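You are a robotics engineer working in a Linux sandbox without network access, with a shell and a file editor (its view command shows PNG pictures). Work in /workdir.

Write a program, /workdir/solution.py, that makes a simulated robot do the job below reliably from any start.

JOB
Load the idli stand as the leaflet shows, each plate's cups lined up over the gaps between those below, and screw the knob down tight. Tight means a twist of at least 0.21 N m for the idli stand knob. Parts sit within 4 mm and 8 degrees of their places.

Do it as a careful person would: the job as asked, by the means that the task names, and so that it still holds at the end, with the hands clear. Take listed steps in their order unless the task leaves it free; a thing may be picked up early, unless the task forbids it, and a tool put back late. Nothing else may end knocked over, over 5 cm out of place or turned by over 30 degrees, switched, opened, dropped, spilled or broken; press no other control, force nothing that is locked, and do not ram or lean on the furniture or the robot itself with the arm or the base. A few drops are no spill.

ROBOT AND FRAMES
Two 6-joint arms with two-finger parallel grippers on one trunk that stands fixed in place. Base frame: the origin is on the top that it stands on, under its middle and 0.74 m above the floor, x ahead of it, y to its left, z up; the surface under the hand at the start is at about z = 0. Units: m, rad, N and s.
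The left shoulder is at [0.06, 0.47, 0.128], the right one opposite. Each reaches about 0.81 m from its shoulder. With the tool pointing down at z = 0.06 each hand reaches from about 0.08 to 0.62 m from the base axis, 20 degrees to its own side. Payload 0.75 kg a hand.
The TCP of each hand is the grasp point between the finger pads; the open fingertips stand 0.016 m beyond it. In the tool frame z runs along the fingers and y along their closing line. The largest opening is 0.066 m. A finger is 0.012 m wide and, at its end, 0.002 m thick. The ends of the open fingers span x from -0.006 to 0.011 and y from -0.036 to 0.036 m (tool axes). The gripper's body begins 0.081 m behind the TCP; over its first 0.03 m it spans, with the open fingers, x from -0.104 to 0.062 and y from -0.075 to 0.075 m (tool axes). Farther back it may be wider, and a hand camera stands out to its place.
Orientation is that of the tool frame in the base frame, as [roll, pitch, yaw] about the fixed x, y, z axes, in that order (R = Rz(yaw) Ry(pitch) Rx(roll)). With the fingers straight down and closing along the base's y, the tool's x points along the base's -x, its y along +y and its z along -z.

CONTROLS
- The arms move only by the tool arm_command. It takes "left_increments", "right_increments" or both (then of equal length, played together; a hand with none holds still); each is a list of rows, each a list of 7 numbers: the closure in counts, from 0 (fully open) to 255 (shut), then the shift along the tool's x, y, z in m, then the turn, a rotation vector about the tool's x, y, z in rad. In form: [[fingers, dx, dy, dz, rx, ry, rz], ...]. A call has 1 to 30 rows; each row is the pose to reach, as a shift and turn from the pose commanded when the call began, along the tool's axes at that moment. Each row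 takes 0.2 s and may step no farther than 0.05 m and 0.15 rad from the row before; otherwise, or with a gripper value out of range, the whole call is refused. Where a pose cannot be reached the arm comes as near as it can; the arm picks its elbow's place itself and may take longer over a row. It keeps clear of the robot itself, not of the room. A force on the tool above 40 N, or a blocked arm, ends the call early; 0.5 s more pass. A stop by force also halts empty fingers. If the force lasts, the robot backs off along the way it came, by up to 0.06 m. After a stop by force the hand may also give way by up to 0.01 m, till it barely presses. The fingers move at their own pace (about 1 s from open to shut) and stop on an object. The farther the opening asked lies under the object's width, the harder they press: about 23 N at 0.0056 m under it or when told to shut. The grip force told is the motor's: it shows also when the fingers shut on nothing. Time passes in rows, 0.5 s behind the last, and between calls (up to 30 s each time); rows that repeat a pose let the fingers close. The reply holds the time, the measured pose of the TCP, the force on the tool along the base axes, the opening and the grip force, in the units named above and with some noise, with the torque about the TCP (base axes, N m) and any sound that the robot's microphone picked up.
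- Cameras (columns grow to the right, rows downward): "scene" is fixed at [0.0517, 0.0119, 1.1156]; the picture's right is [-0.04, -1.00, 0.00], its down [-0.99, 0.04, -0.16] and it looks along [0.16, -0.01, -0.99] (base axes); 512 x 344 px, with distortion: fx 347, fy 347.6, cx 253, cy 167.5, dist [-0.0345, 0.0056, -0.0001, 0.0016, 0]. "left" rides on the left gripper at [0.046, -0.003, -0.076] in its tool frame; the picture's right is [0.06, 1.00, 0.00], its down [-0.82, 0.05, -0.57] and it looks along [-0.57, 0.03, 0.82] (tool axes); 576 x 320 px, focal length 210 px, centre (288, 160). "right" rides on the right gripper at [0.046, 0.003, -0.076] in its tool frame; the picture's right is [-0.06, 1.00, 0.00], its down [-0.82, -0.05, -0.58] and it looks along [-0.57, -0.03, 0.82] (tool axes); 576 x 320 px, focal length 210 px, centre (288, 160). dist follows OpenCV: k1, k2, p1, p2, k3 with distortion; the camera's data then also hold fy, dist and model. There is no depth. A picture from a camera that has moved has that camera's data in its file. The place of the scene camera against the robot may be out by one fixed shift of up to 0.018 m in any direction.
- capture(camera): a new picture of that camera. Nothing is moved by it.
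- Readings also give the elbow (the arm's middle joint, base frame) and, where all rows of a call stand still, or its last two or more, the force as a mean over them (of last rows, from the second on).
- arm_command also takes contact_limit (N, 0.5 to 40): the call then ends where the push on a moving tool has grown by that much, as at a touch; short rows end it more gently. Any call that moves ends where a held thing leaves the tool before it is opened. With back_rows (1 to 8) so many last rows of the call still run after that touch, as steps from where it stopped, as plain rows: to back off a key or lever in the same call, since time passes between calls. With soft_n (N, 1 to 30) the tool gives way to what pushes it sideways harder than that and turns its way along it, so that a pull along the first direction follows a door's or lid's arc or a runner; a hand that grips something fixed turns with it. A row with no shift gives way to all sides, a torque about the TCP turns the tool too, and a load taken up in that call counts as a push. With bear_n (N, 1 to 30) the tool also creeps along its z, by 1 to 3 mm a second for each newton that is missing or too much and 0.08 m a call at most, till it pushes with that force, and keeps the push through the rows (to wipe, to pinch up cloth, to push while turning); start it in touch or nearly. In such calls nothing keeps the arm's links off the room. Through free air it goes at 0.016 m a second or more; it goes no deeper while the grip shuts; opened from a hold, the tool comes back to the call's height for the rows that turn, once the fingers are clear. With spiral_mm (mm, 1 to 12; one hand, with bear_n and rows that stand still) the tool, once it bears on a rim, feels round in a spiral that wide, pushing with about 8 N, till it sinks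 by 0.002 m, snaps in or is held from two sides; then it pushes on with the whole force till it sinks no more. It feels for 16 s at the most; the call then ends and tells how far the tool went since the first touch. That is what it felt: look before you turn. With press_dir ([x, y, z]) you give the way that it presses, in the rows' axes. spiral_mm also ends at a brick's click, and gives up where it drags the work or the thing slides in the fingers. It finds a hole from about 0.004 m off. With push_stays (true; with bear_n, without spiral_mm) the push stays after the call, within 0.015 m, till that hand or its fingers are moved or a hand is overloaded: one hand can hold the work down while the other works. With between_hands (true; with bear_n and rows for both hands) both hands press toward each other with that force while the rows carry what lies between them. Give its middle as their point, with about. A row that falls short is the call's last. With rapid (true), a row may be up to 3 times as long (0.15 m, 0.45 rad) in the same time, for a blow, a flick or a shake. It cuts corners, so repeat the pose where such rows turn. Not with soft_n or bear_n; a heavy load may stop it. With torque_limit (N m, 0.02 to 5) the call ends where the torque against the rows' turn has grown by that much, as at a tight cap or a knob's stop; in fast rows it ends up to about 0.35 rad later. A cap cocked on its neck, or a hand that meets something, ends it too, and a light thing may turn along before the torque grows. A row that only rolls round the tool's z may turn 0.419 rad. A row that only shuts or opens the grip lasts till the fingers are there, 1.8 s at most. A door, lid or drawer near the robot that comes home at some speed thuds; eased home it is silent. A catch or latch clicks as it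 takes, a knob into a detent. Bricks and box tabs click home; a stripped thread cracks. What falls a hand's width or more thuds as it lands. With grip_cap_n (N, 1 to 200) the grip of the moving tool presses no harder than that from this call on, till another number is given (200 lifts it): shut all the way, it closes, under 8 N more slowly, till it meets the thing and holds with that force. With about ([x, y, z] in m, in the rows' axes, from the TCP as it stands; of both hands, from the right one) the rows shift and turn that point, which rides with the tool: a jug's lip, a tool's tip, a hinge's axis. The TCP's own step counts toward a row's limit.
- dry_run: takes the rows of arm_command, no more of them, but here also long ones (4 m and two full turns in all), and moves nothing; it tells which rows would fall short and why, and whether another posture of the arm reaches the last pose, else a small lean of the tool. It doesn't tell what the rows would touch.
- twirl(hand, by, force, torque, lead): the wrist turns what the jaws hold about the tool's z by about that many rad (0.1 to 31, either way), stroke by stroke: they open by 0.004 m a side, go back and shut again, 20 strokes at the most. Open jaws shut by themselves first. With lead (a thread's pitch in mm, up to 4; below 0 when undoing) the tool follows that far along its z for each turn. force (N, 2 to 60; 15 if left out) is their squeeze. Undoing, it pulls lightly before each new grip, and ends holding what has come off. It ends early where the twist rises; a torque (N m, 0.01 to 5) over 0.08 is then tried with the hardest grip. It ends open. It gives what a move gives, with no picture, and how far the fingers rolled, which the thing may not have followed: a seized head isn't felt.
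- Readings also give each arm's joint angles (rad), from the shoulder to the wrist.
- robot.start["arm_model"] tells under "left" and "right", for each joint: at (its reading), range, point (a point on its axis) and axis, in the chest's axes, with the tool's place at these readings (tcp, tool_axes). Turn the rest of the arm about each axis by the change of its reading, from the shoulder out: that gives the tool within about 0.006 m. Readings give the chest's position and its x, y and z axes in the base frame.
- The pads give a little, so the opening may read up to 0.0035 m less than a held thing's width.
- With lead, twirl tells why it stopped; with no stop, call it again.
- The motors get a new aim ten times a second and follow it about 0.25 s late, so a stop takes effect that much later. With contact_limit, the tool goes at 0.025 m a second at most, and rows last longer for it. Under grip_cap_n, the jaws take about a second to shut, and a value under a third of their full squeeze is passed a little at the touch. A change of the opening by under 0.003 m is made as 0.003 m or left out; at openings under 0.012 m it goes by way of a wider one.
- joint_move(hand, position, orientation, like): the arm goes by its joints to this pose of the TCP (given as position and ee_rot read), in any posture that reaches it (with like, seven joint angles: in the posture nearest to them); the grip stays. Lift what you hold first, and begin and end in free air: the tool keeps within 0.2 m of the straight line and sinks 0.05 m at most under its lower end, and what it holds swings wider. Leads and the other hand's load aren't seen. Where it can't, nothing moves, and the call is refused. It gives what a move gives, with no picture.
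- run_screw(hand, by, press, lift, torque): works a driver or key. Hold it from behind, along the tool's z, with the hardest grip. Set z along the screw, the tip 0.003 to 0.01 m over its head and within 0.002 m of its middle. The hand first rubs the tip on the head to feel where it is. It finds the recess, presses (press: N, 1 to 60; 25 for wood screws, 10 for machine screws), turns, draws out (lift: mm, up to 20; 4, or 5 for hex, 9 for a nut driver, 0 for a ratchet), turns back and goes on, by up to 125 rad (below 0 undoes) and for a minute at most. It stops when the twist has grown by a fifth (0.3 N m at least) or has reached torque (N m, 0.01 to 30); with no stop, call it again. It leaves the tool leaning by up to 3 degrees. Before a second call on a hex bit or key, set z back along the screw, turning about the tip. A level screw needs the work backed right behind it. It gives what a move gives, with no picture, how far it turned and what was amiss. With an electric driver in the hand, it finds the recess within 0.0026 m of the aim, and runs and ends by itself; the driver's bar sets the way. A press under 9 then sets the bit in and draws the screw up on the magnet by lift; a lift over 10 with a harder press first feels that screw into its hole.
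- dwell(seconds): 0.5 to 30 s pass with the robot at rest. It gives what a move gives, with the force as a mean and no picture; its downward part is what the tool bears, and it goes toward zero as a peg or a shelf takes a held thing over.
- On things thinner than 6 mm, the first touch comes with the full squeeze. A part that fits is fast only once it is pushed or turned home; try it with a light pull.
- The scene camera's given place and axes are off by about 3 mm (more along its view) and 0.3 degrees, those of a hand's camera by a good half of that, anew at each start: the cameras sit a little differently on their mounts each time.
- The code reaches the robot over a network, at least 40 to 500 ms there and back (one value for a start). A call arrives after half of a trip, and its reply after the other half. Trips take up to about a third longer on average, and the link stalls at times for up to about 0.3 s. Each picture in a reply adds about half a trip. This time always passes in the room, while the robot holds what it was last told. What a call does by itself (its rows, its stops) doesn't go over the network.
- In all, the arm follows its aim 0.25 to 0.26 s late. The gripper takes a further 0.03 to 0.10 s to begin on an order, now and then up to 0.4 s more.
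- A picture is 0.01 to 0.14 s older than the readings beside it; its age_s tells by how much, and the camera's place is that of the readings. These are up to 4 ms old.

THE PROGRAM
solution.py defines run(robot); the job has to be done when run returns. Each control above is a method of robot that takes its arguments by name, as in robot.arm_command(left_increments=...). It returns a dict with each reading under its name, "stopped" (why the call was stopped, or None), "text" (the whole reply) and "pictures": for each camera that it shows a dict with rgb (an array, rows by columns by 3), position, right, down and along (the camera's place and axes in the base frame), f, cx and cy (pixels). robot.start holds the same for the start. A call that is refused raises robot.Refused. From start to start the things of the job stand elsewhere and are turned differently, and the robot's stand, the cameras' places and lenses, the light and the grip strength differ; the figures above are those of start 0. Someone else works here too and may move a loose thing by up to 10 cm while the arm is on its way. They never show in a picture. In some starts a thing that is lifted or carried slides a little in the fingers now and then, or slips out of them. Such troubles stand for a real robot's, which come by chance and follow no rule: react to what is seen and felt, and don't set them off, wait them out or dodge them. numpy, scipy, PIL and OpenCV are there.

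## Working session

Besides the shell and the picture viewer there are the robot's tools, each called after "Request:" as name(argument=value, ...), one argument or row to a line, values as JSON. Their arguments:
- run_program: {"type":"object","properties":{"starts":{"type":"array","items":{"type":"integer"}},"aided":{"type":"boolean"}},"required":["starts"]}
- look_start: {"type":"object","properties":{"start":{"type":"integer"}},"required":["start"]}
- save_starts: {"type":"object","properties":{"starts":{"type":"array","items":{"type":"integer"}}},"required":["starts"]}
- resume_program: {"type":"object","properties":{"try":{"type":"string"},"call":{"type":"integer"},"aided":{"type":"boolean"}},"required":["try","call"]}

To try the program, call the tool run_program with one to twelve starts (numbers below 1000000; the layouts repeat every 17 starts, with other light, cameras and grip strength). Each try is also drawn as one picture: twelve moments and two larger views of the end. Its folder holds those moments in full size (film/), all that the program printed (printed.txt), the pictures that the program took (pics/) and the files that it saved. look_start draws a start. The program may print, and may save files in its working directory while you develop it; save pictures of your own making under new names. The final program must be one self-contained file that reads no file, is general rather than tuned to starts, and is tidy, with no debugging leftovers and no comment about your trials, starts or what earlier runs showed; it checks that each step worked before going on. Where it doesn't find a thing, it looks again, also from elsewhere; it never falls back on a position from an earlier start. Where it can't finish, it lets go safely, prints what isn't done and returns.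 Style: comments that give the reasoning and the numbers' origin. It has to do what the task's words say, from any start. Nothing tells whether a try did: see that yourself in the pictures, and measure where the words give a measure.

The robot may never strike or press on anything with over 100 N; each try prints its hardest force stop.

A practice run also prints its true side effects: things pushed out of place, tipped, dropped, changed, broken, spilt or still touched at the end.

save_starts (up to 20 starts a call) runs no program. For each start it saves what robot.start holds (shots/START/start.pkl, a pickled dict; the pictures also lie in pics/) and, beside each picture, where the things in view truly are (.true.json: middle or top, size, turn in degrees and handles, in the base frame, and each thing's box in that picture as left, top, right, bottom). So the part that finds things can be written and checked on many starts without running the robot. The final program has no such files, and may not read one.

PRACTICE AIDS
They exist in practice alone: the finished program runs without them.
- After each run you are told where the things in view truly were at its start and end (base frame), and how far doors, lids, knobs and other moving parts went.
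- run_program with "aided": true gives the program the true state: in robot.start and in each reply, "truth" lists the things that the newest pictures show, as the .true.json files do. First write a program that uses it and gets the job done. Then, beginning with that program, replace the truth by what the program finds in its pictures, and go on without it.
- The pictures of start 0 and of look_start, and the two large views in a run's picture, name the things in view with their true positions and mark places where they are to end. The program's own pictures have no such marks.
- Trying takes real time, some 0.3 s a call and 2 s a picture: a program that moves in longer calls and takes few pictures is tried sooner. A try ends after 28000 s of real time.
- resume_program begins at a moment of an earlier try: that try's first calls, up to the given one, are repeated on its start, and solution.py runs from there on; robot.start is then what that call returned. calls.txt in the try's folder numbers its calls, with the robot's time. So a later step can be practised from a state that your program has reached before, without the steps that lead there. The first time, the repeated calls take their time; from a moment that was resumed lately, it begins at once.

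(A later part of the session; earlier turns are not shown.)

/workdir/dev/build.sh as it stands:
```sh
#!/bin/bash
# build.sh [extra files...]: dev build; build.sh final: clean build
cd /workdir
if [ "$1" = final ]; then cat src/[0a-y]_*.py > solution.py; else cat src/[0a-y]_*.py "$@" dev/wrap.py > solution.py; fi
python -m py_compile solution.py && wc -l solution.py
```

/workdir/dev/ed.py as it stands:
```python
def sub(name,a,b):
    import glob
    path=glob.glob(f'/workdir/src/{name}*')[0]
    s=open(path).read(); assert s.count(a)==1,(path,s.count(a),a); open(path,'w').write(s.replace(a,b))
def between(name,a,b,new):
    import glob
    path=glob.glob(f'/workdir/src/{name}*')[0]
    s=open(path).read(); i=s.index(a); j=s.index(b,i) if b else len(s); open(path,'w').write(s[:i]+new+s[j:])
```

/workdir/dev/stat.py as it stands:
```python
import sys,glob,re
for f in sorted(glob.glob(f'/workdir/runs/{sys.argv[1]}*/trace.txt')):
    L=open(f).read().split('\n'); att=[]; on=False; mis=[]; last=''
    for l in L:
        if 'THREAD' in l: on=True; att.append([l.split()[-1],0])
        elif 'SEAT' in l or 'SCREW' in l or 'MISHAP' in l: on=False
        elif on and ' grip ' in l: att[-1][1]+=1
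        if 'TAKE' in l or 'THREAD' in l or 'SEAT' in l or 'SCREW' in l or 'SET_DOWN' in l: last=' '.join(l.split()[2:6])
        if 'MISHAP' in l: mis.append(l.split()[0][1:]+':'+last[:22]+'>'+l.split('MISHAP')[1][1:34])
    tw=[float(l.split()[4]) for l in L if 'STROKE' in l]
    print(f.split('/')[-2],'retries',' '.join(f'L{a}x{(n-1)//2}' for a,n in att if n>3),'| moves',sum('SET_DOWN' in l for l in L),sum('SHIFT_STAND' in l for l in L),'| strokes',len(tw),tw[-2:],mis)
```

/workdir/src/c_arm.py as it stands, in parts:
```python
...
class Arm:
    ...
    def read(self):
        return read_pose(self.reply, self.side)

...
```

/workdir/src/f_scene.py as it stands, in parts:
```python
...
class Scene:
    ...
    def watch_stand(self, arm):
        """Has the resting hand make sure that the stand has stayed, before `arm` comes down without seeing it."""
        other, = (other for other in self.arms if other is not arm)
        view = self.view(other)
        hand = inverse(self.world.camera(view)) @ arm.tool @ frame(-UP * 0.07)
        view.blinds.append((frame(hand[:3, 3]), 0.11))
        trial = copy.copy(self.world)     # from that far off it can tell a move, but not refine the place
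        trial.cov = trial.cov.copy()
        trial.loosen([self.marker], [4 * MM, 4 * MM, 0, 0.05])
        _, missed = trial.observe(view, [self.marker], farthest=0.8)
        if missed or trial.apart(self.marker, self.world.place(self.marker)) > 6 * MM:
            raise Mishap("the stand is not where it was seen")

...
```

```bash
cd /workdir && cat > /tmp/e60.py <<'E'
exec(open('/workdir/dev/ed.py').read())
sub('f_scene','''        view = self.view(other)
        hand =''','''        other.reply = arm.reply     # a resting arm creeps by millimetres; every reply has the readings of both
        view = self.view(other)
        hand =''')
E
python /tmp/e60.py && dev/build.sh; sed -n '/THREAD 9/,/SCREW/p' runs/059_start279/trace.txt | grep -v "look" | cut -c1-200 | head -70
```

```text
1934 solution.py
[615 936] THREAD 9
[616 942]  move r [ 250.35 -127.27  210.  ] miss [0.92 2.61 1.03] q [1.07 0.31 1.29 0.01 1.54 0.06] <knob [0.249, -0.124] z0.19 y172.0 t1>
[617 942]  grip knob d [-0.12  0.55  0.06] [-0.  0. -0.] support 1.00 n 36 in tool [-1.22 -0.53 21.1 ] axis [ 0. -0. -1.] w 29.2 tilt 0.3 <knob [0.249, -0.124] z0.19 y172.0 t1>
[618 942]  watch l dtool [-0.01  0.07  0.07] seen pl*91(1.6) missed 
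[619 944]  move r [304.45 -32.21 210.  ] miss [-1.21  0.31 -0.93] q [1.06 0.74 0.64 0.01 1.76 0.07] <knob [0.301, -0.031] z0.188 y172.0 t1>
[620 946]   step r z 197.1 miss [ 1.39  0.89 -3.93] [-0.56  0.01 -0.08] F [12.7 22.6  6.9] w 29.2 <knob [0.303, -0.03] z0.174 y173.0 t4>
[621 946]  grip knob d [-0.69  1.2   0.57] [-0. -0.  0.] support 1.00 n 37 in tool [-2.65 -0.55 20.41] axis [ 0. -0. -1.] w 29.2 tilt 0.6 <knob [0.303, -0.03] z0.174 y173.0 t4>
[622 947]   step r z 191.4 miss [ 1.17  0.77 -2.86] [-0.17 -0.11 -0.08] F [12.2 23.   6. ] w 29.2 <knob [0.302, -0.032] z0.17 y173.0 t3>
[623 948]   step r z 187.4 miss [ 0.78 -0.13 -0.85] [-0.17 -0.11 -0.08] F [12.4 23.4  7. ] w 29.2 <knob [0.302, -0.033] z0.168 y173.0 t3>
[624 948]  grip knob d [ 0.   -0.32  0.25] [ 0. -0. -0.] support 0.97 n 36 in tool [-2.4  -0.39 20.13] axis [ 0. -0. -1.] w 29.2 tilt 0.2 <knob [0.302, -0.033] z0.168 y173.0 t3>
[625 950]   step r z 185.1 miss [ 0.91 -0.11 -0.71] [-0.17 -0.11 -0.08] F [11.8 23.3  6. ] w 29.2 <knob [0.302, -0.033] z0.166 y173.0 t3>
[626 951]   step r z 185.1 miss [ 0.81 -0.41 -1.2 ] [-0.17 -0.11 -0.2 ] F [12.3 22.   6.2] w 29.2 <knob [0.302, -0.033] z0.165 y173.0 t3>
[627 952]   step r z 185.1 miss [ 0.71 -0.51 -0.9 ] [-0.17 -0.11 -0.2 ] F [ 4.   8.  -1.8] w 29.2 <knob [0.302, -0.033] z0.165 y173.0 t3>
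[628 953]   step r z 185.1 miss [ 0.71 -0.51 -0.4 ] [-0.12 -0.14 -0.2 ] F [ 5.   8.2 -1.5] w 29.2 <knob [0.302, -0.033] z0.166 y173.0 t3>
[629 955]   step r z 185.1 miss [ 0.81 -0.51 -0.  ] [-0.12 -0.14 -0.2 ] F [ 4.3  9.1 -1.7] w 29.2 <knob [0.302, -0.033] z0.166 y173.0 t3>
[630 956]   step r z 185.1 miss [ 0.8  -0.61  0.4 ] [-0.12 -0.14 -0.2 ] F [ 5.2  8.6 -2.4] w 29.2 <knob [0.302, -0.033] z0.167 y173.0 t3>
[631 957]   step r z 185.1 miss [ 0.6 -0.6  0.9] [-0.03 -0.2  -0.14] F [ 5.1  8.2 -1.9] w 29.2 <knob [0.302, -0.033] z0.167 y173.0 t3>
[632 958]   step r z 185.1 miss [ 0.5 -0.7  1.1] [-0.03 -0.2  -0.14] F [ 9.3 17.4  3.6] w 29.2 <knob [0.302, -0.033] z0.167 y173.0 t3>
[633 959]   step r z 182.1 miss [ 0.81 -0.6   2.4 ] [ 0.07 -0.27 -0.19] F [11.2 19.4  6.1] w 29.2 <knob [0.302, -0.033] z0.166 y173.0 t3>
[634 961]   step r z 182.1 miss [ 1.04  0.28 -3.21] [-0.41  0.05 -0.14] F [-2.4 -3.1  3.5] w 29.2 <knob [0.302, -0.032] z0.16 y173.0 t4>
[635 962]   step r z 180.1 miss [ 0.85  0.68 -2.02] [-0.33 -0.14 -0.08] F [ 2.3  4.6 -5.4] w 29.2 <knob [0.302, -0.031] z0.159 y173.0 t4>
[636 963]   step r z 177.6 miss [ 0.35 -0.    1.59] [ 0.25 -0.52 -0.07] F [13.1 22.3  6.3] w 29.2 <knob [0.302, -0.032] z0.16 y173.0 t3>
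[637 964]   step r z 177.6 miss [-0.66 -0.8   2.3 ] [-0.06 -0.25 -0.08] F [ -9.5 -16.7  -6.9] w 29.2 <knob [0.3, -0.033] z0.161 y173.0 t3>
[638 966]   step r z 177.6 miss [-0.46 -0.7   2.19] [ 0.01 -0.16 -0.08] F [ -9.5 -13.9  -3. ] w 29.2 <knob [0.301, -0.033] z0.161 y173.0 t3>
[639 967]  move r [303.82 -33.47 194.14] miss [-0.34 -0.7  -0.6 ] q [1.06 0.72 0.73 0.01 1.69 0.07] <knob [0.301, -0.033] z0.175 y173.0 t4>
[640 967]  grip knob d [ 0.05 -0.14  0.33] [ 0.  0. -0.] support 0.97 n 36 in tool [-2.26 -0.36 19.79] axis [ 0. -0. -1.] w 29.2 tilt 0.2 <knob [0.301, -0.033] z0.175 y173.0 t4>
[641 968]   step r z 190.8 miss [ 1.    1.01 -3.27] [-0.5   0.11 -0.21] F [12.3 21.9  6.6] w 29.2 <knob [0.301, -0.034] z0.169 y173.0 t4>
[642 969]   step r z 186.8 miss [ 0.62  0.02 -2.06] [-0.17 -0.11 -0.14] F [11.3 22.4  6.8] w 29.2 <knob [0.301, -0.034] z0.166 y173.0 t3>
[643 969]  grip knob d [ 0.09 -0.06  0.03] [-0. -0.  0.] support 1.00 n 36 in tool [-2.18 -0.42 19.74] axis [ 0. -0. -1.] w 29.2 tilt 0.2 <knob [0.301, -0.034] z0.166 y173.0 t3>
[644 971]   step r z 184.7 miss [ 0.88  0.01 -1.15] [-0.12 -0.14 -0.14] F [12.4 22.2  5.9] w 29.2 <knob [0.301, -0.034] z0.165 y173.0 t3>
[645 972]   step r z 184.7 miss [ 0.88 -0.19 -1.05] [-0.12 -0.14 -0.14] F [10.9 20.4  5.5] w 29.2 <knob [0.301, -0.035] z0.165 y173.0 t3>
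[646 973]   step r z 184.7 miss [ 0.87 -0.29 -0.85] [-0.12 -0.14 -0.14] F [ 8.4 16.1  3.1] w 29.2 <knob [0.301, -0.035] z0.165 y173.0 t3>
[647 974]   step r z 184.7 miss [ 1.07 -0.09 -0.35] [-0.07 -0.17 -0.26] F [ 3.7  8.3 -2.4] w 29.2 <knob [0.301, -0.035] z0.165 y173.0 t3>
[648 976]   step r z 184.7 miss [ 1.07 -0.09  0.05] [-0.02 -0.21 -0.26] F [ 4.6  7.9 -2. ] w 29.2 <knob [0.301, -0.035] z0.166 y173.0 t3>
[649 977]   step r z 184.7 miss [ 0.77 -0.48  0.36] [-0.02 -0.21 -0.26] F [ 6.5 12.   0.4] w 29.2 <knob [0.301, -0.035] z0.166 y173.0 t3>
[650 978]   step r z 184.7 miss [ 0.87 -0.58  0.56] [-0.02 -0.21 -0.26] F [ 5.5 11.4  0. ] w 29.2 <knob [0.301, -0.035] z0.166 y173.0 t3>
[651 979]   step r z 184.7 miss [ 0.87 -0.68  0.86] [ 0.07 -0.27 -0.32] F [ 5.2 10.9  0.3] w 29.2 <knob [0.301, -0.035] z0.167 y173.0 t3>
[652 980]   step r z 181.7 miss [ 1.17 -0.28  3.35] [ 0.17 -0.33 -0.31] F [ 9.7 17.4  5.4] w 29.2 <knob [0.301, -0.035] z0.166 y173.0 t3>
[653 982]   step r z 181.7 miss [ 1.08 -0.69  1.05] [-0.02 -0.21 -0.26] F [10.3 18.7  5.4] w 29.2 <knob [0.301, -0.035] z0.164 y173.0 t3>
[654 983]   step r z 179.7 miss [ 1.29 -0.59  1.65] [ 0.07 -0.27 -0.25] F [10.3 18.5  5.3] w 29.2 <knob [0.301, -0.035] z0.163 y173.0 t3>
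[655 984]   step r z 179.7 miss [ 0.89 -0.59  0.95] [-0.02 -0.21 -0.31] F [11.1 18.6  5.6] w 29.2 <knob [0.301, -0.035] z0.162 y173.0 t3>
[656 985]   step r z 177.2 miss [ 0.6  -0.28  2.65] [ 0.47 -0.4  -0.25] F [10.8 19.2  9.4] w 29.2 <knob [0.301, -0.035] z0.161 y173.0 t3>
[657 986]   step r z 177.2 miss [ 0.6  -0.08  2.65] [ 0.1  -0.43  0.03] F [ -9.5 -16.9  -2.3] w 29.2 <knob [0.301, -0.034] z0.161 y173.0 t3>
[658 988]   step r z 177.2 miss [0.7  0.11 2.65] [-0.09 -0.3   0.03] F [ -8.3 -13.6  -0.9] w 29.2 <knob [0.301, -0.034] z0.161 y173.0 t3>
[659 989]  move r [302.57 -35.49 193.74] miss [ 1.14  0.5  -3.65] q [ 1.07  0.71  0.75 -0.    1.68  0.07] <knob [0.301, -0.034] z0.171 y173.0 t4>
[660 989]  grip knob d [-0.1  -0.03  0.11] [-0. -0. -0.] support 1.00 n 36 in tool [-2.2  -0.32 19.64] axis [ 0. -0. -1.] w 29.2 tilt 0.5 <knob [0.301, -0.034] z0.171 y173.0 t4>
[661 990]   step r z 190.6 miss [ 0.78  1.13 -0.85] [ 0.17 -0.12 -0.09] F [ 9.8 17.7  6.3] w 29.2 <knob [0.303, -0.033] z0.171 y173.0 t3>
[662 992]   step r z 186.6 miss [ 0.51  0.32 -2.75] [-0.17  0.1  -0.09] F [ 9.1 16.1  3.1] w 29.2 <knob [0.303, -0.034] z0.165 y173.0 t3>
[663 992]  grip knob d [ 0.18 -0.04  0.01] [-0.  0.  0.] support 1.00 n 36 in tool [-2.07 -0.46 19.62] axis [ 0. -0. -1.] w 29.2 tilt 0.2 <knob [0.303, -0.034] z0.165 y173.0 t3>
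[664 993]   step r z 184.6 miss [ 0.57  0.17 -0.45] [-0.12  0.06 -0.09] F [ 6.5 10.   2. ] w 29.2 <knob [0.303, -0.034] z0.165 y173.0 t3>
[665 994]   step r z 181.6 miss [ 0.49  0.17 -0.95] [-0.17  0.1  -0.09] F [11.7 19.9  6. ] w 29.2 <knob [0.303, -0.034] z0.162 y173.0 t4>
[666 995]   step r z 179.6 miss [0.6  0.57 0.55] [-0.12  0.06 -0.09] F [11.1 19.3  6.5] w 29.2 <knob [0.303, -0.034] z0.161 y173.0 t3>
[667 997]   step r z 177.1 miss [0.5  0.37 2.65] [ 0.22 -0.16 -0.08] F [13.1 20.   9.3] w 29.2 <knob [0.303, -0.034] z0.161 y173.0 t3>
[668 998]   step r z 177.1 miss [0.4  0.18 2.65] [ 0.47 -0.19 -0.08] F [11.5 20.5  8.9] w 29.2 <knob [0.303, -0.034] z0.161 y173.0 t3>
[669 999]   step r z 177.1 miss [ 0.1  -0.12  2.15] [ 0.31 -0.22 -0.08] F [-4.2 -8.5  5. ] w 29.2 <knob [0.303, -0.034] z0.162 y173.0 t1>
[670 1000]  move r [305.06 -35.37 193.63] miss [ 0.23  1.36 -1.45] q [1.06 0.73 0.72 0.01 1.7  0.07] <knob [0.303, -0.033] z0.174 y173.0 t1>
[671 1000]  grip knob d [-0.03 -0.09  0.31] [0. 0. 0.] support 0.97 n 36 in tool [-2.   -0.39 19.32] axis [ 0. -0. -1.] w 29.2 tilt 0.6 <knob [0.303, -0.033] z0.174 y173.0 t1>
[672 1002]   step r z 190.3 miss [ 1.29  2.05 -3.17] [-0.31  0.18 -0.16] F [ 9.5 19.2  5.8] w 29.2 <knob [0.3, -0.03] z0.169 y173.0 t1>
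[673 1003]   step r z 186.3 miss [ 0.    0.46 -3.06] [-0.26  0.15 -0.15] F [12.5 21.4  5.8] w 29.2 <knob [0.299, -0.032] z0.166 y173.0 t1>
[674 1003]  grip knob d [-0.06 -0.14  0.09] [-0. -0. -0.] support 0.97 n 36 in tool [-1.91 -0.27 19.24] axis [ 0. -0. -1.] w 29.2 tilt 0.3 <knob [0.299, -0.032] z0.166 y173.0 t1>
[675 1004]   step r z 184.2 miss [-0.24  0.55 -0.87] [-0.17  0.08 -0.21] F [12.4 21.1  6. ] w 29.2 <knob [0.299, -0.032] z0.166 y173.0 t1>
[676 1006]   step r z 181.2 miss [-0.53 -0.05 -0.47] [-0.17  0.08 -0.21] F [10.4 20.2  5.5] w 29.2 <knob [0.298, -0.032] z0.163 y173.0 t1>
[677 1007]   step r z 179.2 miss [-0.32  0.55  0.82] [-0.07  0.02 -0.2 ] F [11.  19.7  6.2] w 29.2 <knob [0.298, -0.032] z0.163 y173.0 t1>
[678 1008]   step r z 176.7 miss [-0.02  0.95  2.82] [ 0.07 -0.08 -0.2 ] F [ 8.6 18.   6.2] w 29.2 <knob [0.299, -0.031] z0.162 y173.0 t1>
[679 1009]   step r z 176.7 miss [-0.01  0.66  2.72] [ 0.77 -0.05 -0.13] F [11.9 20.8  7.9] w 29.2 <knob [0.299, -0.031] z0.162 y173.0 t1>
[680 1010]   step r z 176.7 miss [-0.11 -0.04  2.42] [ 0.54 -0.1  -0.08] F [-0.2 -0.4  9.2] w 29.2 <knob [0.299, -0.032] z0.162 y173.0 t1>
[681 1012]  move r [301.48 -33.23 193.24] miss [ 0.51  1.14 -1.98] q [1.07 0.73 0.73 0.01 1.7  0.08] <knob [0.299, -0.031] z0.174 y173.0 t1>
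[682 1012]  grip knob d [-0.09 -0.06  0.27] [ 0.  0. -0.] support 0.97 n 36 in tool [-1.89 -0.16 18.98] axis [ 0. -0. -1.] w 29.2 tilt 0.5 <knob [0.299, -0.031] z0.174 y173.0 t1>
[683 1013]   step r z 190.0 miss [ 0.31  1.76 -0.95] [0.13 0.03 0.42] F [-10.7 -19.3  -7.1] w 29.2 <knob [0.303, -0.028] z0.171 y173.0 t1>
[684 1014]   step r z 186.0 miss [1.02 2.05 1.65] [ 0.12 -0.1   0.01] F [ 5.5 10.2  2.1] w 29.2 <knob [0.304, -0.028] z0.17 y173.0 t1>
```

Request:
run_program(
  starts=[275,278,281,282,283,285,286,287,288,289,290,291],
  aided=true,
)

```text
start 275: the program ran to its end; ended at 1011 s after 722 calls; force stops 0; side effects: none; picture: runs/060_start275/film.png
truly, at the start (base frame, m): idli stand middle [0.26, -0.068, 0.081], turned -90.0 degrees; plate spacer middle [0.049, -0.078, 0.009], turned 60.0 degrees; filled idli plate middle [0.353, 0.103, 0.014], turned -93.0 degrees; plate spacer middle [0.081, -0.009, 0.009], turned 179.0 degrees; filled idli plate middle [0.349, -0.269, 0.014], turned -97.0 degrees; plate spacer middle [0.133, -0.021, 0.009], turned 76.0 degrees; filled idli plate middle [0.3, 0.324, 0.014], turned -58.0 degrees; plate spacer middle [0.093, -0.222, 0.009], turned 91.0 degrees; filled idli plate middle [0.271, -0.512, 0.014], turned -11.0 degrees; locking collar middle [0.108, -0.125, 0.005], turned 11.0 degrees; idli stand knob middle [0.214, -0.224, 0.013], turned -79.0 degrees; idli stand leaflet middle [0.568, -0.072, 0.133], turned -90.0 degrees
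truly, at the end (base frame, m): idli stand middle [0.259, -0.072, 0.081], turned -94.0 degrees; filled idli plate middle [0.259, -0.071, 0.03], turned 176.0 degrees; filled idli plate middle [0.259, -0.072, 0.062], turned -49.0 degrees; filled idli plate middle [0.259, -0.072, 0.094], turned 176.0 degrees; filled idli plate middle [0.259, -0.072, 0.126], turned 131.0 degrees; locking collar middle [0.259, -0.072, 0.144], turned 21.0 degrees; idli stand knob middle [0.259, -0.072, 0.162], turned 26.0 degrees
The stand is loaded and the knob is tight.
calls 722 t 1010.8 level 10 tight True

start 278: the program ran to its end; ended at 1143 s after 764 calls; force stops 0; side effects: none; picture: runs/060_start278/film.png
truly, at the start (base frame, m): idli stand middle [0.307, -0.005, 0.081], turned 171.0 degrees; plate spacer middle [0.466, 0.03, 0.009], turned -60.0 degrees; filled idli plate middle [0.411, 0.192, 0.014], turned -83.0 degrees; plate spacer middle [0.184, -0.21, 0.009], turned -168.0 degrees; filled idli plate middle [0.384, -0.192, 0.014], turned -105.0 degrees; plate spacer middle [0.171, 0.01, 0.009], turned -74.0 degrees; filled idli plate middle [0.332, 0.413, 0.014], turned 10.0 degrees; plate spacer middle [0.162, -0.254, 0.009], turned 143.0 degrees; filled idli plate middle [0.27, -0.437, 0.014], turned 116.0 degrees; locking collar middle [0.191, -0.094, 0.005], turned 34.0 degrees; idli stand knob middle [0.142, -0.04, 0.013], turned 97.0 degrees; idli stand leaflet middle [0.616, -0.022, 0.133], turned -90.0 degrees
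truly, at the end (base frame, m): idli stand middle [0.296, -0.026, 0.081], turned 167.0 degrees; filled idli plate middle [0.295, -0.026, 0.062], turned -49.0 degrees; filled idli plate middle [0.295, -0.027, 0.03], turned -93.0 degrees; filled idli plate middle [0.296, -0.026, 0.126], turned -50.0 degrees; filled idli plate middle [0.296, -0.026, 0.094], turned -94.0 degrees; locking collar middle [0.295, -0.026, 0.144], turned 60.0 degrees; idli stand knob middle [0.296, -0.026, 0.162], turned 60.0 degrees
The stand is loaded and the knob is tight.
calls 764 t 1143.0 level 10 tight True

start 281: the program ran to its end; ended at 1137 s after 790 calls; force stops 0; side effects: none; picture: runs/060_start281/film.png
truly, at the start (base frame, m): idli stand middle [0.37, 0.023, 0.081], turned -165.0 degrees; plate spacer middle [0.087, 0.125, 0.009], turned 164.0 degrees; filled idli plate middle [0.4, 0.225, 0.014], turned -82.0 degrees; plate spacer middle [0.193, 0.061, 0.009], turned 72.0 degrees; filled idli plate middle [0.34, -0.17, 0.014], turned 163.0 degrees; plate spacer middle [0.237, 0.11, 0.009], turned 142.0 degrees; filled idli plate middle [0.253, 0.405, 0.014], turned -64.0 degrees; plate spacer middle [0.194, -0.066, 0.009], turned 87.0 degrees; filled idli plate middle [0.366, -0.413, 0.014], turned 64.0 degrees; locking collar middle [0.241, 0.064, 0.005], turned 160.0 degrees; idli stand knob middle [0.192, 0.001, 0.013], turned -96.0 degrees; idli stand leaflet middle [0.609, 0.033, 0.133], turned -89.0 degrees
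truly, at the end (base frame, m): idli stand middle [0.355, 0.057, 0.081], turned -169.0 degrees; filled idli plate middle [0.355, 0.056, 0.03], turned -5.0 degrees; filled idli plate middle [0.355, 0.056, 0.062], turned -140.0 degrees; filled idli plate middle [0.356, 0.057, 0.094], turned -5.0 degrees; filled idli plate middle [0.356, 0.057, 0.126], turned 40.0 degrees; locking collar middle [0.356, 0.057, 0.144], turned 109.0 degrees; idli stand knob middle [0.355, 0.057, 0.162], turned -79.0 degrees
Trying again: the plate is not where it was seen.
The stand is loaded and the knob is tight.
calls 790 t 1137.0 level 10 tight True

start 282: the program ran to its end; ended at 1678 s after 863 calls; force stops 0; side effects: none; picture: runs/060_start282/film.png
truly, at the start (base frame, m): idli stand middle [0.357, -0.01, 0.081], turned -83.0 degrees; plate spacer middle [0.202, 0.066, 0.009], turned 177.0 degrees; filled idli plate middle [0.4, 0.175, 0.014], turned -82.0 degrees; plate spacer middle [0.252, -0.213, 0.009], turned 160.0 degrees; filled idli plate middle [0.39, -0.191, 0.014], turned -102.0 degrees; plate spacer middle [0.15, -0.095, 0.009], turned -172.0 degrees; filled idli plate middle [0.249, 0.295, 0.014], turned -90.0 degrees; plate spacer middle [0.154, -0.235, 0.009], turned -132.0 degrees; filled idli plate middle [0.327, -0.371, 0.014], turned -121.0 degrees; locking collar middle [0.196, 0.136, 0.005], turned 35.0 degrees; idli stand knob middle [0.237, -0.13, 0.013], turned -71.0 degrees; idli stand leaflet middle [0.615, -0.035, 0.133], turned -90.0 degrees
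truly, at the end (base frame, m): idli stand middle [0.339, -0.038, 0.081], turned -82.0 degrees; filled idli plate middle [0.339, -0.039, 0.032], turned -178.0 degrees; plate spacer middle [0.252, -0.213, 0.009], turned 160.0 degrees; filled idli plate middle [0.251, -0.059, 0.02], turned -178.0 degrees; plate spacer middle [0.15, -0.095, 0.009], turned -172.0 degrees; filled idli plate middle [0.249, 0.295, 0.014], turned -90.0 degrees; plate spacer middle [0.154, -0.235, 0.009], turned -132.0 degrees; filled idli plate middle [0.327, -0.371, 0.014], turned -121.0 degrees; locking collar middle [0.196, 0.136, 0.005], turned 35.0 degrees; idli stand knob middle [0.208, -0.181, 0.013], turned 155.0 degrees
Trying again: the right arm stopped: stopped in row 5 (right hand): the held thing left the tool; the commanded pose is now the measured one.
Trying again: the plate did not go down the rod.
Trying again: the stand was not found again.
Trying again: the stand was not found again.
Trying again: the stand was not found again.
Trying again: the stand was not found again.
Trying again: the stand was not found again.
Trying again: the stand was not found again.
Trying again: the stand was not found again.
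Trying again: the stand was not found again.
Trying again: the stand was not found again.
Trying again: the stand was not found again.
Trying again: the stand was not found again.
Trying again: the stand was not found again.
Trying again: the stand was not found again.
Trying again: the stand was not found again.
Trying again: the stand was not found again.
Trying again: the stand was not found again.
Trying again: the stand was not found again.
Trying again: the stand was not found again.
Trying again: the stand was not found again.
Trying again: the stand was not found again.
Trying again: the stand was not found again.
Not done: 4 plates not on the stand; 3 spacers not on the stand; 1 collar not on the stand; 1 knob not on the stand; the knob is not screwed tight.
calls 863 t 1677.5 level 2 tight False

start 283: the program ran to its end; ended at 1495 s after 810 calls; force stops 0; side effects: none; picture: runs/060_start283/film.png
truly, at the start (base frame, m): idli stand middle [0.313, -0.067, 0.081], turned -88.0 degrees; plate spacer middle [0.113, -0.152, 0.009], turned -160.0 degrees; filled idli plate middle [0.384, 0.113, 0.014], turned -90.0 degrees; plate spacer middle [0.153, 0.001, 0.009], turned 37.0 degrees; filled idli plate middle [0.359, -0.247, 0.014], turned -97.0 degrees; plate spacer middle [0.258, 0.068, 0.009], turned -159.0 degrees; filled idli plate middle [0.381, 0.348, 0.014], turned -135.0 degrees; plate spacer middle [0.101, -0.34, 0.009], turned -166.0 degrees; filled idli plate middle [0.273, -0.395, 0.014], turned -87.0 degrees; locking collar middle [0.189, 0.071, 0.005], turned -158.0 degrees; idli stand knob middle [0.135, -0.055, 0.013], turned -76.0 degrees; idli stand leaflet middle [0.614, -0.048, 0.133], turned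 -91.0 degrees
truly, at the end (base frame, m): idli stand middle [0.312, -0.068, 0.081], turned -88.0 degrees; filled idli plate middle [0.313, -0.068, 0.062], turned -45.0 degrees; filled idli plate middle [0.312, -0.068, 0.03], turned -179.0 degrees; filled idli plate middle [0.312, -0.067, 0.126], turned 134.0 degrees; filled idli plate middle [0.313, -0.068, 0.094], turned -180.0 degrees; locking collar middle [0.311, -0.068, 0.144], turned 172.0 degrees; idli stand knob middle [0.312, -0.068, 0.162], turned -81.0 degrees
The stand is loaded and the knob is tight.
calls 810 t 1495.3 level 10 tight True

start 285: the program ran to its end; ended at 983 s after 724 calls; force stops 0; side effects: none; picture: runs/060_start285/film.png
truly, at the start (base frame, m): idli stand middle [0.31, -0.01, 0.081], turned -90.0 degrees; plate spacer middle [0.417, -0.017, 0.009], turned -180.0 degrees; filled idli plate middle [0.378, 0.181, 0.014], turned 0.0 degrees; plate spacer middle [0.09, 0.087, 0.009], turned 164.0 degrees; filled idli plate middle [0.377, -0.173, 0.014], turned -91.0 degrees; plate spacer middle [0.043, 0.207, 0.009], turned 7.0 degrees; filled idli plate middle [0.256, 0.423, 0.014], turned 20.0 degrees; plate spacer middle [0.227, 0.153, 0.009], turned 88.0 degrees; filled idli plate middle [0.38, -0.39, 0.014], turned -62.0 degrees; locking collar middle [0.226, -0.139, 0.005], turned 101.0 degrees; idli stand knob middle [0.137, -0.019, 0.013], turned -114.0 degrees; idli stand leaflet middle [0.612, 0.013, 0.133], turned -89.0 degrees
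truly, at the end (base frame, m): idli stand middle [0.3, -0.032, 0.081], turned -92.0 degrees; filled idli plate middle [0.299, -0.032, 0.062], turned 44.0 degrees; filled idli plate middle [0.299, -0.033, 0.03], turned 179.0 degrees; filled idli plate middle [0.3, -0.033, 0.126], turned -137.0 degrees; filled idli plate middle [0.299, -0.033, 0.094], turned -92.0 degrees; locking collar middle [0.3, -0.033, 0.144], turned 127.0 degrees; idli stand knob middle [0.3, -0.032, 0.162], turned 96.0 degrees
The stand is loaded and the knob is tight.
calls 724 t 982.8 level 10 tight True

start 286: the program ran to its end; ended at 1131 s after 701 calls; force stops 0; side effects: none; picture: runs/060_start286/film.png
truly, at the start (base frame, m): idli stand middle [0.346, 0.045, 0.081], turned -84.0 degrees; plate spacer middle [0.202, 0.057, 0.009], turned -74.0 degrees; filled idli plate middle [0.369, 0.217, 0.014], turned -94.0 degrees; plate spacer middle [0.137, 0.095, 0.009], turned 14.0 degrees; filled idli plate middle [0.376, -0.137, 0.014], turned -85.0 degrees; plate spacer middle [0.104, -0.063, 0.009], turned 106.0 degrees; filled idli plate middle [0.271, 0.438, 0.014], turned -129.0 degrees; plate spacer middle [0.186, -0.098, 0.009], turned 27.0 degrees; filled idli plate middle [0.145, -0.273, 0.014], turned 35.0 degrees; locking collar middle [0.242, 0.257, 0.005], turned 125.0 degrees; idli stand knob middle [0.145, 0.022, 0.013], turned -110.0 degrees; idli stand leaflet middle [0.615, 0.022, 0.133], turned -90.0 degrees
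truly, at the end (base frame, m): idli stand middle [0.344, 0.047, 0.081], turned -86.0 degrees; filled idli plate middle [0.343, 0.047, 0.03], turned -3.0 degrees; filled idli plate middle [0.343, 0.047, 0.062], turned -138.0 degrees; filled idli plate middle [0.343, 0.048, 0.126], turned -48.0 degrees; filled idli plate middle [0.344, 0.047, 0.094], turned 87.0 degrees; locking collar middle [0.344, 0.047, 0.144], turned 77.0 degrees; idli stand knob middle [0.344, 0.047, 0.162], turned -95.0 degrees
The stand is loaded and the knob is tight.
calls 701 t 1130.7 level 10 tight True

start 287: the program ran to its end; ended at 1546 s after 903 calls; force stops 0; side effects: none; picture: runs/060_start287/film.png
truly, at the start (base frame, m): idli stand middle [0.312, -0.001, 0.081], turned -95.0 degrees; plate spacer middle [0.21, -0.113, 0.009], turned -107.0 degrees; filled idli plate middle [0.405, 0.192, 0.014], turned -88.0 degrees; plate spacer middle [0.075, -0.107, 0.009], turned -106.0 degrees; filled idli plate middle [0.398, -0.222, 0.014], turned -92.0 degrees; plate spacer middle [0.274, 0.097, 0.009], turned -67.0 degrees; filled idli plate middle [0.23, 0.3, 0.014], turned -38.0 degrees; plate spacer middle [0.227, -0.297, 0.009], turned 179.0 degrees; filled idli plate middle [0.257, -0.45, 0.014], turned 104.0 degrees; locking collar middle [0.463, 0.055, 0.005], turned 8.0 degrees; idli stand knob middle [0.206, 0.036, 0.013], turned -111.0 degrees; idli stand leaflet middle [0.612, 0.009, 0.133], turned -90.0 degrees
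truly, at the end (base frame, m): idli stand middle [0.369, -0.073, 0.081], turned -97.0 degrees; filled idli plate middle [0.369, -0.072, 0.062], turned -45.0 degrees; filled idli plate middle [0.369, -0.073, 0.03], turned -91.0 degrees; filled idli plate middle [0.368, -0.072, 0.126], turned 134.0 degrees; filled idli plate middle [0.368, -0.073, 0.094], turned 0.0 degrees; locking collar middle [0.368, -0.072, 0.144], turned -1.0 degrees; idli stand knob middle [0.369, -0.073, 0.162], turned -131.0 degrees
Trying again: the stand is not where it was seen.
Trying again: the stand is not where it was seen.
The stand is loaded and the knob is tight.
calls 903 t 1545.7 level 10 tight True

start 288: the program ran to its end; ended at 1491 s after 799 calls; force stops 0; side effects: none; picture: runs/060_start288/film.png
truly, at the start (base frame, m): idli stand middle [0.322, -0.003, 0.081], turned -99.0 degrees; plate spacer middle [0.242, 0.121, 0.009], turned 31.0 degrees; filled idli plate middle [0.4, 0.189, 0.014], turned -87.0 degrees; plate spacer middle [0.2, 0.18, 0.009], turned 110.0 degrees; filled idli plate middle [0.382, -0.206, 0.014], turned -106.0 degrees; plate spacer middle [0.445, -0.053, 0.009], turned 11.0 degrees; filled idli plate middle [0.22, 0.333, 0.014], turned -67.0 degrees; plate spacer middle [0.183, 0.092, 0.009], turned -110.0 degrees; filled idli plate middle [0.173, -0.296, 0.014], turned -98.0 degrees; locking collar middle [0.154, -0.057, 0.005], turned 0.0 degrees; idli stand knob middle [0.205, -0.143, 0.013], turned -94.0 degrees; idli stand leaflet middle [0.609, -0.01, 0.133], turned -90.0 degrees
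truly, at the end (base frame, m): idli stand middle [0.295, -0.029, 0.081], turned -105.0 degrees; filled idli plate middle [0.296, -0.03, 0.03], turned -4.0 degrees; filled idli plate middle [0.296, -0.03, 0.062], turned -139.0 degrees; filled idli plate middle [0.296, -0.029, 0.126], turned 39.0 degrees; filled idli plate middle [0.296, -0.03, 0.094], turned 176.0 degrees; locking collar middle [0.296, -0.029, 0.144], turned 9.0 degrees; idli stand knob middle [0.295, -0.029, 0.162], turned -145.0 degrees
Trying again: the plate is not where it was seen.
The stand is loaded and the knob is tight.
calls 799 t 1490.9 level 10 tight True

start 289: the program ran to its end; ended at 1106 s after 728 calls; force stops 0; side effects: none; picture: runs/060_start289/film.png
truly, at the start (base frame, m): idli stand middle [0.309, 0.042, 0.081], turned -92.0 degrees; plate spacer middle [0.467, 0.034, 0.009], turned 110.0 degrees; filled idli plate middle [0.359, 0.229, 0.014], turned -92.0 degrees; plate spacer middle [0.161, 0.188, 0.009], turned 74.0 degrees; filled idli plate middle [0.379, -0.136, 0.014], turned -8.0 degrees; plate spacer middle [0.237, 0.14, 0.009], turned 112.0 degrees; filled idli plate middle [0.363, 0.477, 0.014], turned -77.0 degrees; plate spacer middle [0.22, -0.12, 0.009], turned -22.0 degrees; filled idli plate middle [0.149, -0.296, 0.014], turned 160.0 degrees; locking collar middle [0.41, 0.097, 0.005], turned 117.0 degrees; idli stand knob middle [0.142, 0.049, 0.013], turned -66.0 degrees; idli stand leaflet middle [0.61, 0.047, 0.133], turned -91.0 degrees
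truly, at the end (base frame, m): idli stand middle [0.31, 0.048, 0.081], turned -93.0 degrees; filled idli plate middle [0.31, 0.048, 0.062], turned -137.0 degrees; filled idli plate middle [0.31, 0.049, 0.03], turned 88.0 degrees; filled idli plate middle [0.309, 0.048, 0.126], turned -138.0 degrees; filled idli plate middle [0.309, 0.048, 0.094], turned -3.0 degrees; locking collar middle [0.31, 0.048, 0.144], turned -176.0 degrees; idli stand knob middle [0.31, 0.048, 0.162], turned 92.0 degrees
The stand is loaded and the knob is tight.
calls 728 t 1106.3 level 10 tight True

start 290: the program ran to its end; ended at 1220 s after 822 calls; force stops 0; side effects: none; picture: runs/060_start290/film.png
truly, at the start (base frame, m): idli stand middle [0.3, -0.008, 0.081], turned 86.0 degrees; plate spacer middle [0.083, 0.046, 0.009], turned 63.0 degrees; filled idli plate middle [0.4, 0.175, 0.014], turned -82.0 degrees; plate spacer middle [0.42, 0.051, 0.009], turned -44.0 degrees; filled idli plate middle [0.391, -0.19, 0.014], turned -95.0 degrees; plate spacer middle [0.184, 0.069, 0.009], turned 136.0 degrees; filled idli plate middle [0.329, 0.359, 0.014], turned -64.0 degrees; plate spacer middle [0.249, -0.183, 0.009], turned -116.0 degrees; filled idli plate middle [0.322, -0.392, 0.014], turned -92.0 degrees; locking collar middle [0.251, 0.168, 0.005], turned 126.0 degrees; idli stand knob middle [0.197, -0.009, 0.013], turned -118.0 degrees; idli stand leaflet middle [0.615, 0.086, 0.133], turned -91.0 degrees
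truly, at the end (base frame, m): idli stand middle [0.277, 0.062, 0.081], turned 85.0 degrees; filled idli plate middle [0.277, 0.063, 0.03], turned -1.0 degrees; filled idli plate middle [0.277, 0.062, 0.062], turned -136.0 degrees; filled idli plate middle [0.277, 0.062, 0.094], turned 178.0 degrees; filled idli plate middle [0.277, 0.062, 0.126], turned 43.0 degrees; locking collar middle [0.277, 0.062, 0.144], turned 131.0 degrees; idli stand knob middle [0.277, 0.062, 0.162], turned -83.0 degrees
Trying again: the stand is not where it was seen.
The stand is loaded and the knob is tight.
calls 822 t 1220.1 level 10 tight True

start 291: the program ran to its end; ended at 1148 s after 788 calls; force stops 0; side effects: none; picture: runs/060_start291/film.png
truly, at the start (base frame, m): idli stand middle [0.31, -0.01, 0.081], turned -90.0 degrees; plate spacer middle [0.199, 0.023, 0.009], turned 95.0 degrees; filled idli plate middle [0.381, 0.185, 0.014], turned -105.0 degrees; plate spacer middle [0.265, -0.096, 0.009], turned 121.0 degrees; filled idli plate middle [0.37, -0.219, 0.014], turned -99.0 degrees; plate spacer middle [0.113, 0.024, 0.009], turned 18.0 degrees; filled idli plate middle [0.267, 0.433, 0.014], turned 161.0 degrees; plate spacer middle [0.208, -0.189, 0.009], turned 169.0 degrees; filled idli plate middle [0.292, -0.442, 0.014], turned 8.0 degrees; locking collar middle [0.221, 0.086, 0.005], turned 85.0 degrees; idli stand knob middle [0.174, -0.052, 0.013], turned -86.0 degrees; idli stand leaflet middle [0.609, -0.01, 0.133], turned -90.0 degrees
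truly, at the end (base frame, m): idli stand middle [0.311, 0.03, 0.081], turned -91.0 degrees; filled idli plate middle [0.311, 0.03, 0.03], turned -2.0 degrees; filled idli plate middle [0.311, 0.03, 0.062], turned -137.0 degrees; filled idli plate middle [0.31, 0.03, 0.094], turned -2.0 degrees; filled idli plate middle [0.311, 0.03, 0.126], turned 132.0 degrees; locking collar middle [0.311, 0.03, 0.144], turned 49.0 degrees; idli stand knob middle [0.311, 0.03, 0.162], turned -95.0 degrees
The stand is loaded and the knob is tight.
calls 788 t 1147.6 level 10 tight True
```

```bash
cd /workdir; python dev/stat.py 060 | cut -c1-300; grep -n -E "TAKE|THREAD|SEAT|MISHAP|RECOVER|SURVEY|SET_DOWN|SHIFT|TRUTH|TEXT" runs/060_start282/trace.txt | head -40 | cut -c1-420
```

```text
060_start275 retries  | moves 0 0 | strokes 9 [0.062, 0.263] []
060_start278 retries  | moves 1 1 | strokes 9 [0.064, 0.27] []
060_start281 retries  | moves 0 1 | strokes 9 [0.065, 0.308] ['401:TAKE 7 right plate>the plate is not where it was see']
060_start282 retries  | moves 1 1 | strokes 0 [] ['155:THREAD 1>the right arm stopped: stopped in', '271:SEAT 1>the plate did not go down the rod', '300:SEAT 1>the stand was not found again', '328:SEAT 1>the stand was not found again', '356:SEAT 1>the stand was not found again', '384:SEAT 1>the stan
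060_start283 retries  | moves 2 0 | strokes 9 [0.08, 0.269] []
060_start285 retries  | moves 0 1 | strokes 9 [0.063, 0.286] []
060_start286 retries  | moves 0 0 | strokes 9 [0.05, 0.28] []
060_start287 retries  | moves 2 1 | strokes 9 [0.058, 0.264] ['87:TAKE 0 right knob>the stand is not where it was see', '434:THREAD 5>the stand is not where it was see']
060_start288 retries  | moves 1 1 | strokes 9 [0.064, 0.298] ['144:TAKE 1 right plate>the plate is not where it was see']
060_start289 retries  | moves 0 0 | strokes 9 [0.035, 0.264] []
060_start290 retries  | moves 1 1 | strokes 10 [0.178, 0.384] ['31:TAKE 0 right stand>the stand is not where it was see']
060_start291 retries L1x2 | moves 1 1 | strokes 9 [0.069, 0.27] []
1:[2 2] SURVEY 0
30:[29 60] TRUTH stand [0.357, -0.01] 0.0 y7.0 t0 | spacer [0.202, 0.066] 0.0 y87.0 t0 | plate [0.4, 0.175] 0.0 y8.0 t0 | spacer [0.252, -0.213] 0.0 y70.0 t0 | plate [0.39, -0.191] 0.0 y78.0 t0 | spacer [0.15, -0.095] 0.0 y8.0 t0 | plate [0.249, 0.295] 0.0 y0.0 t0 | spacer [0.154, -0.235] 0.0 y48.0 t0 | plate [0.327, -0.371] 0.0 y59.0 t0 | collar [0.196, 0.136] 0.0 y35.0 t0 | knob [0.237, -0.13] 0.0 y19.0 t0
31:[29 60] SHIFT_STAND 0 [337.64 -37.49   0.  ]
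32:[29 60] TAKE 0 left stand [360.78  -9.92   0.02] heading -60 lean 32 merit 1.00
57:[52 99] TRUTH stand [0.337, -0.036] 0.0 y8.0 t0 | spacer [0.202, 0.066] 0.0 y87.0 t0 | plate [0.4, 0.175] 0.0 y8.0 t0 | spacer [0.252, -0.213] 0.0 y70.0 t0 | plate [0.39, -0.191] 0.0 y78.0 t0 | spacer [0.15, -0.095] 0.0 y8.0 t0 | plate [0.249, 0.295] 0.0 y0.0 t0 | spacer [0.154, -0.235] 0.0 y48.0 t0 | plate [0.327, -0.371] 0.0 y59.0 t0 | collar [0.196, 0.136] 0.0 y35.0 t0 | knob [0.237, -0.13] 0.0 y19.0 t0
59:[52 99] TAKE 0 right knob [ 239.03 -128.37    0.01] heading 97 lean 32 merit 0.97
79:[70 128] SET_DOWN 0 [ 210. -180.    0.] yaw -135 tilt 0
95:[84 153] TRUTH stand [0.337, -0.036] 0.0 y8.0 t0 | spacer [0.202, 0.066] 0.0 y87.0 t0 | plate [0.4, 0.175] 0.0 y8.0 t0 | spacer [0.252, -0.213] 0.0 y70.0 t0 | plate [0.39, -0.191] 0.0 y78.0 t0 | spacer [0.15, -0.095] 0.0 y8.0 t0 | plate [0.249, 0.295] 0.0 y0.0 t0 | spacer [0.154, -0.235] 0.0 y48.0 t0 | plate [0.327, -0.371] 0.0 y59.0 t0 | collar [0.196, 0.136] 0.0 y35.0 t0 | knob [0.208, -0.181] 0.0 y65.0 t0
97:[84 153] TAKE 0 right spacer [205.01  66.97  -0.03] heading 52 lean 32 merit 0.98
114:[99 176] THREAD 0
132:[113 193] SEAT 0
155:[133 217] TRUTH stand [0.337, -0.037] 0.0 y8.0 t0 | spacer [0.337, -0.037] 0.012 y17.0 t0 | plate [0.4, 0.175] 0.0 y8.0 t0 | spacer [0.252, -0.213] 0.0 y70.0 t0 | plate [0.39, -0.191] 0.0 y78.0 t0 | spacer [0.15, -0.095] 0.0 y8.0 t0 | plate [0.249, 0.295] 0.0 y0.0 t0 | spacer [0.154, -0.235] 0.0 y48.0 t0 | plate [0.327, -0.371] 0.0 y59.0 t0 | collar [0.196, 0.136] 0.0 y35.0 t0 | knob [0.208, -0.181] 0.0 y65.0 t0
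158:[135 220] TAKE 1 right plate [ 392.32 -191.47   -0.04] heading 100 lean 32 merit 0.97
175:[150 241] THREAD 1
180:[154 249] TEXT arm_command ['heard: thud', 'stopped in row 5 (right hand): the held thing left the tool; the commanded pose is now the measured one']
181:[155 250] MISHAP the right arm stopped: stopped in row 5 (right hand): the held thing left the tool; the commanded pose is now the measured one
182:[155 250] RECOVER
184:[155 250] TRUTH stand [0.339, -0.036] 0.0 y8.0 t0 | spacer [0.339, -0.036] 0.012 y17.0 t0 | plate [0.4, 0.175] 0.0 y8.0 t0 | spacer [0.252, -0.213] 0.0 y70.0 t0 | plate [0.257, -0.057] -0.012 y4.0 t9 | spacer [0.15, -0.095] 0.0 y8.0 t0 | plate [0.249, 0.295] 0.0 y0.0 t0 | spacer [0.154, -0.235] 0.0 y48.0 t0 | plate [0.327, -0.371] 0.0 y59.0 t0 | collar [0.196, 0.136] 0.0 y35.0 t0 | knob [0.208, -0.181] 0.0 y65.0 
187:[157 253] SURVEY 1
245:[213 398] TRUTH stand [0.339, -0.036] 0.0 y8.0 t0 | spacer [0.339, -0.036] 0.012 y17.0 t0 | plate [0.4, 0.175] 0.0 y8.0 t0 | spacer [0.252, -0.213] 0.0 y70.0 t0 | plate [0.257, -0.057] -0.012 y4.0 t9 | spacer [0.15, -0.095] 0.0 y8.0 t0 | plate [0.249, 0.295] 0.0 y0.0 t0 | spacer [0.154, -0.235] 0.0 y48.0 t0 | plate [0.327, -0.371] 0.0 y59.0 t0 | collar [0.196, 0.136] 0.0 y35.0 t0 | knob [0.208, -0.181] 0.0 y65.0 
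249:[216 415] TAKE 1 left plate [403.75 174.44  -0.03] heading 30 lean 32 merit 0.97
266:[231 438] THREAD 1
285:[246 461] SEAT 1
315:[271 488] MISHAP the plate did not go down the rod
316:[271 488] RECOVER
318:[271 488] TRUTH stand [0.34, -0.039] 0.0 y8.0 t0 | spacer [0.34, -0.039] 0.012 y16.0 t1 | plate [0.34, -0.04] 0.024 y2.0 t2 | spacer [0.252, -0.213] 0.0 y70.0 t0 | plate [0.257, -0.058] -0.01 y2.0 t8 | spacer [0.15, -0.095] 0.0 y8.0 t0 | plate [0.249, 0.295] 0.0 y0.0 t0 | spacer [0.154, -0.235] 0.0 y48.0 t0 | plate [0.327, -0.371] 0.0 y59.0 t0 | collar [0.196, 0.136] 0.0 y35.0 t0 | knob [0.208, -0.181] 0.0 y65.0 
322:[274 495] SURVEY 2
349:[300 550] MISHAP the stand was not found again
350:[300 550] RECOVER
352:[300 550] TRUTH stand [0.339, -0.038] 0.0 y8.0 t0 | spacer [0.34, -0.038] 0.012 y16.0 t0 | plate [0.339, -0.039] 0.002 y2.0 t8 | spacer [0.252, -0.213] 0.0 y70.0 t0 | plate [0.251, -0.059] 0.004 y2.0 t2 | spacer [0.15, -0.095] 0.0 y8.0 t0 | plate [0.249, 0.295] 0.0 y0.0 t0 | spacer [0.154, -0.235] 0.0 y48.0 t0 | plate [0.327, -0.371] 0.0 y59.0 t0 | collar [0.196, 0.136] 0.0 y35.0 t0 | knob [0.208, -0.181] 0.0 y65
355:[302 555] SURVEY 2
382:[328 607] MISHAP the stand was not found again
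383:[328 607] RECOVER
385:[328 607] TRUTH stand [0.339, -0.038] 0.0 y8.0 t0 | spacer [0.34, -0.038] 0.012 y16.0 t0 | plate [0.339, -0.039] 0.002 y2.0 t8 | spacer [0.252, -0.213] 0.0 y70.0 t0 | plate [0.251, -0.059] 0.004 y2.0 t2 | spacer [0.15, -0.095] 0.0 y8.0 t0 | plate [0.249, 0.295] 0.0 y0.0 t0 | spacer [0.154, -0.235] 0.0 y48.0 t0 | plate [0.327, -0.371] 0.0 y59.0 t0 | collar [0.196, 0.136] 0.0 y35.0 t0 | knob [0.208, -0.181] 0.0 y65
388:[330 611] SURVEY 2
415:[356 663] MISHAP the stand was not found again
416:[356 663] RECOVER
418:[356 663] TRUTH stand [0.339, -0.038] 0.0 y8.0 t0 | spacer [0.34, -0.038] 0.012 y16.0 t0 | plate [0.339, -0.039] 0.002 y2.0 t8 | spacer [0.252, -0.213] 0.0 y70.0 t0 | plate [0.251, -0.059] 0.004 y2.0 t2 | spacer [0.15, -0.095] 0.0 y8.0 t0 | plate [0.249, 0.295] 0.0 y0.0 t0 | spacer [0.154, -0.235] 0.0 y48.0 t0 | plate [0.327, -0.371] 0.0 y59.0 t0 | collar [0.196, 0.136] 0.0 y35.0 t0 | knob [0.208, -0.181] 0.0 y65
421:[358 667] SURVEY 2
448:[384 719] MISHAP the stand was not found again
```

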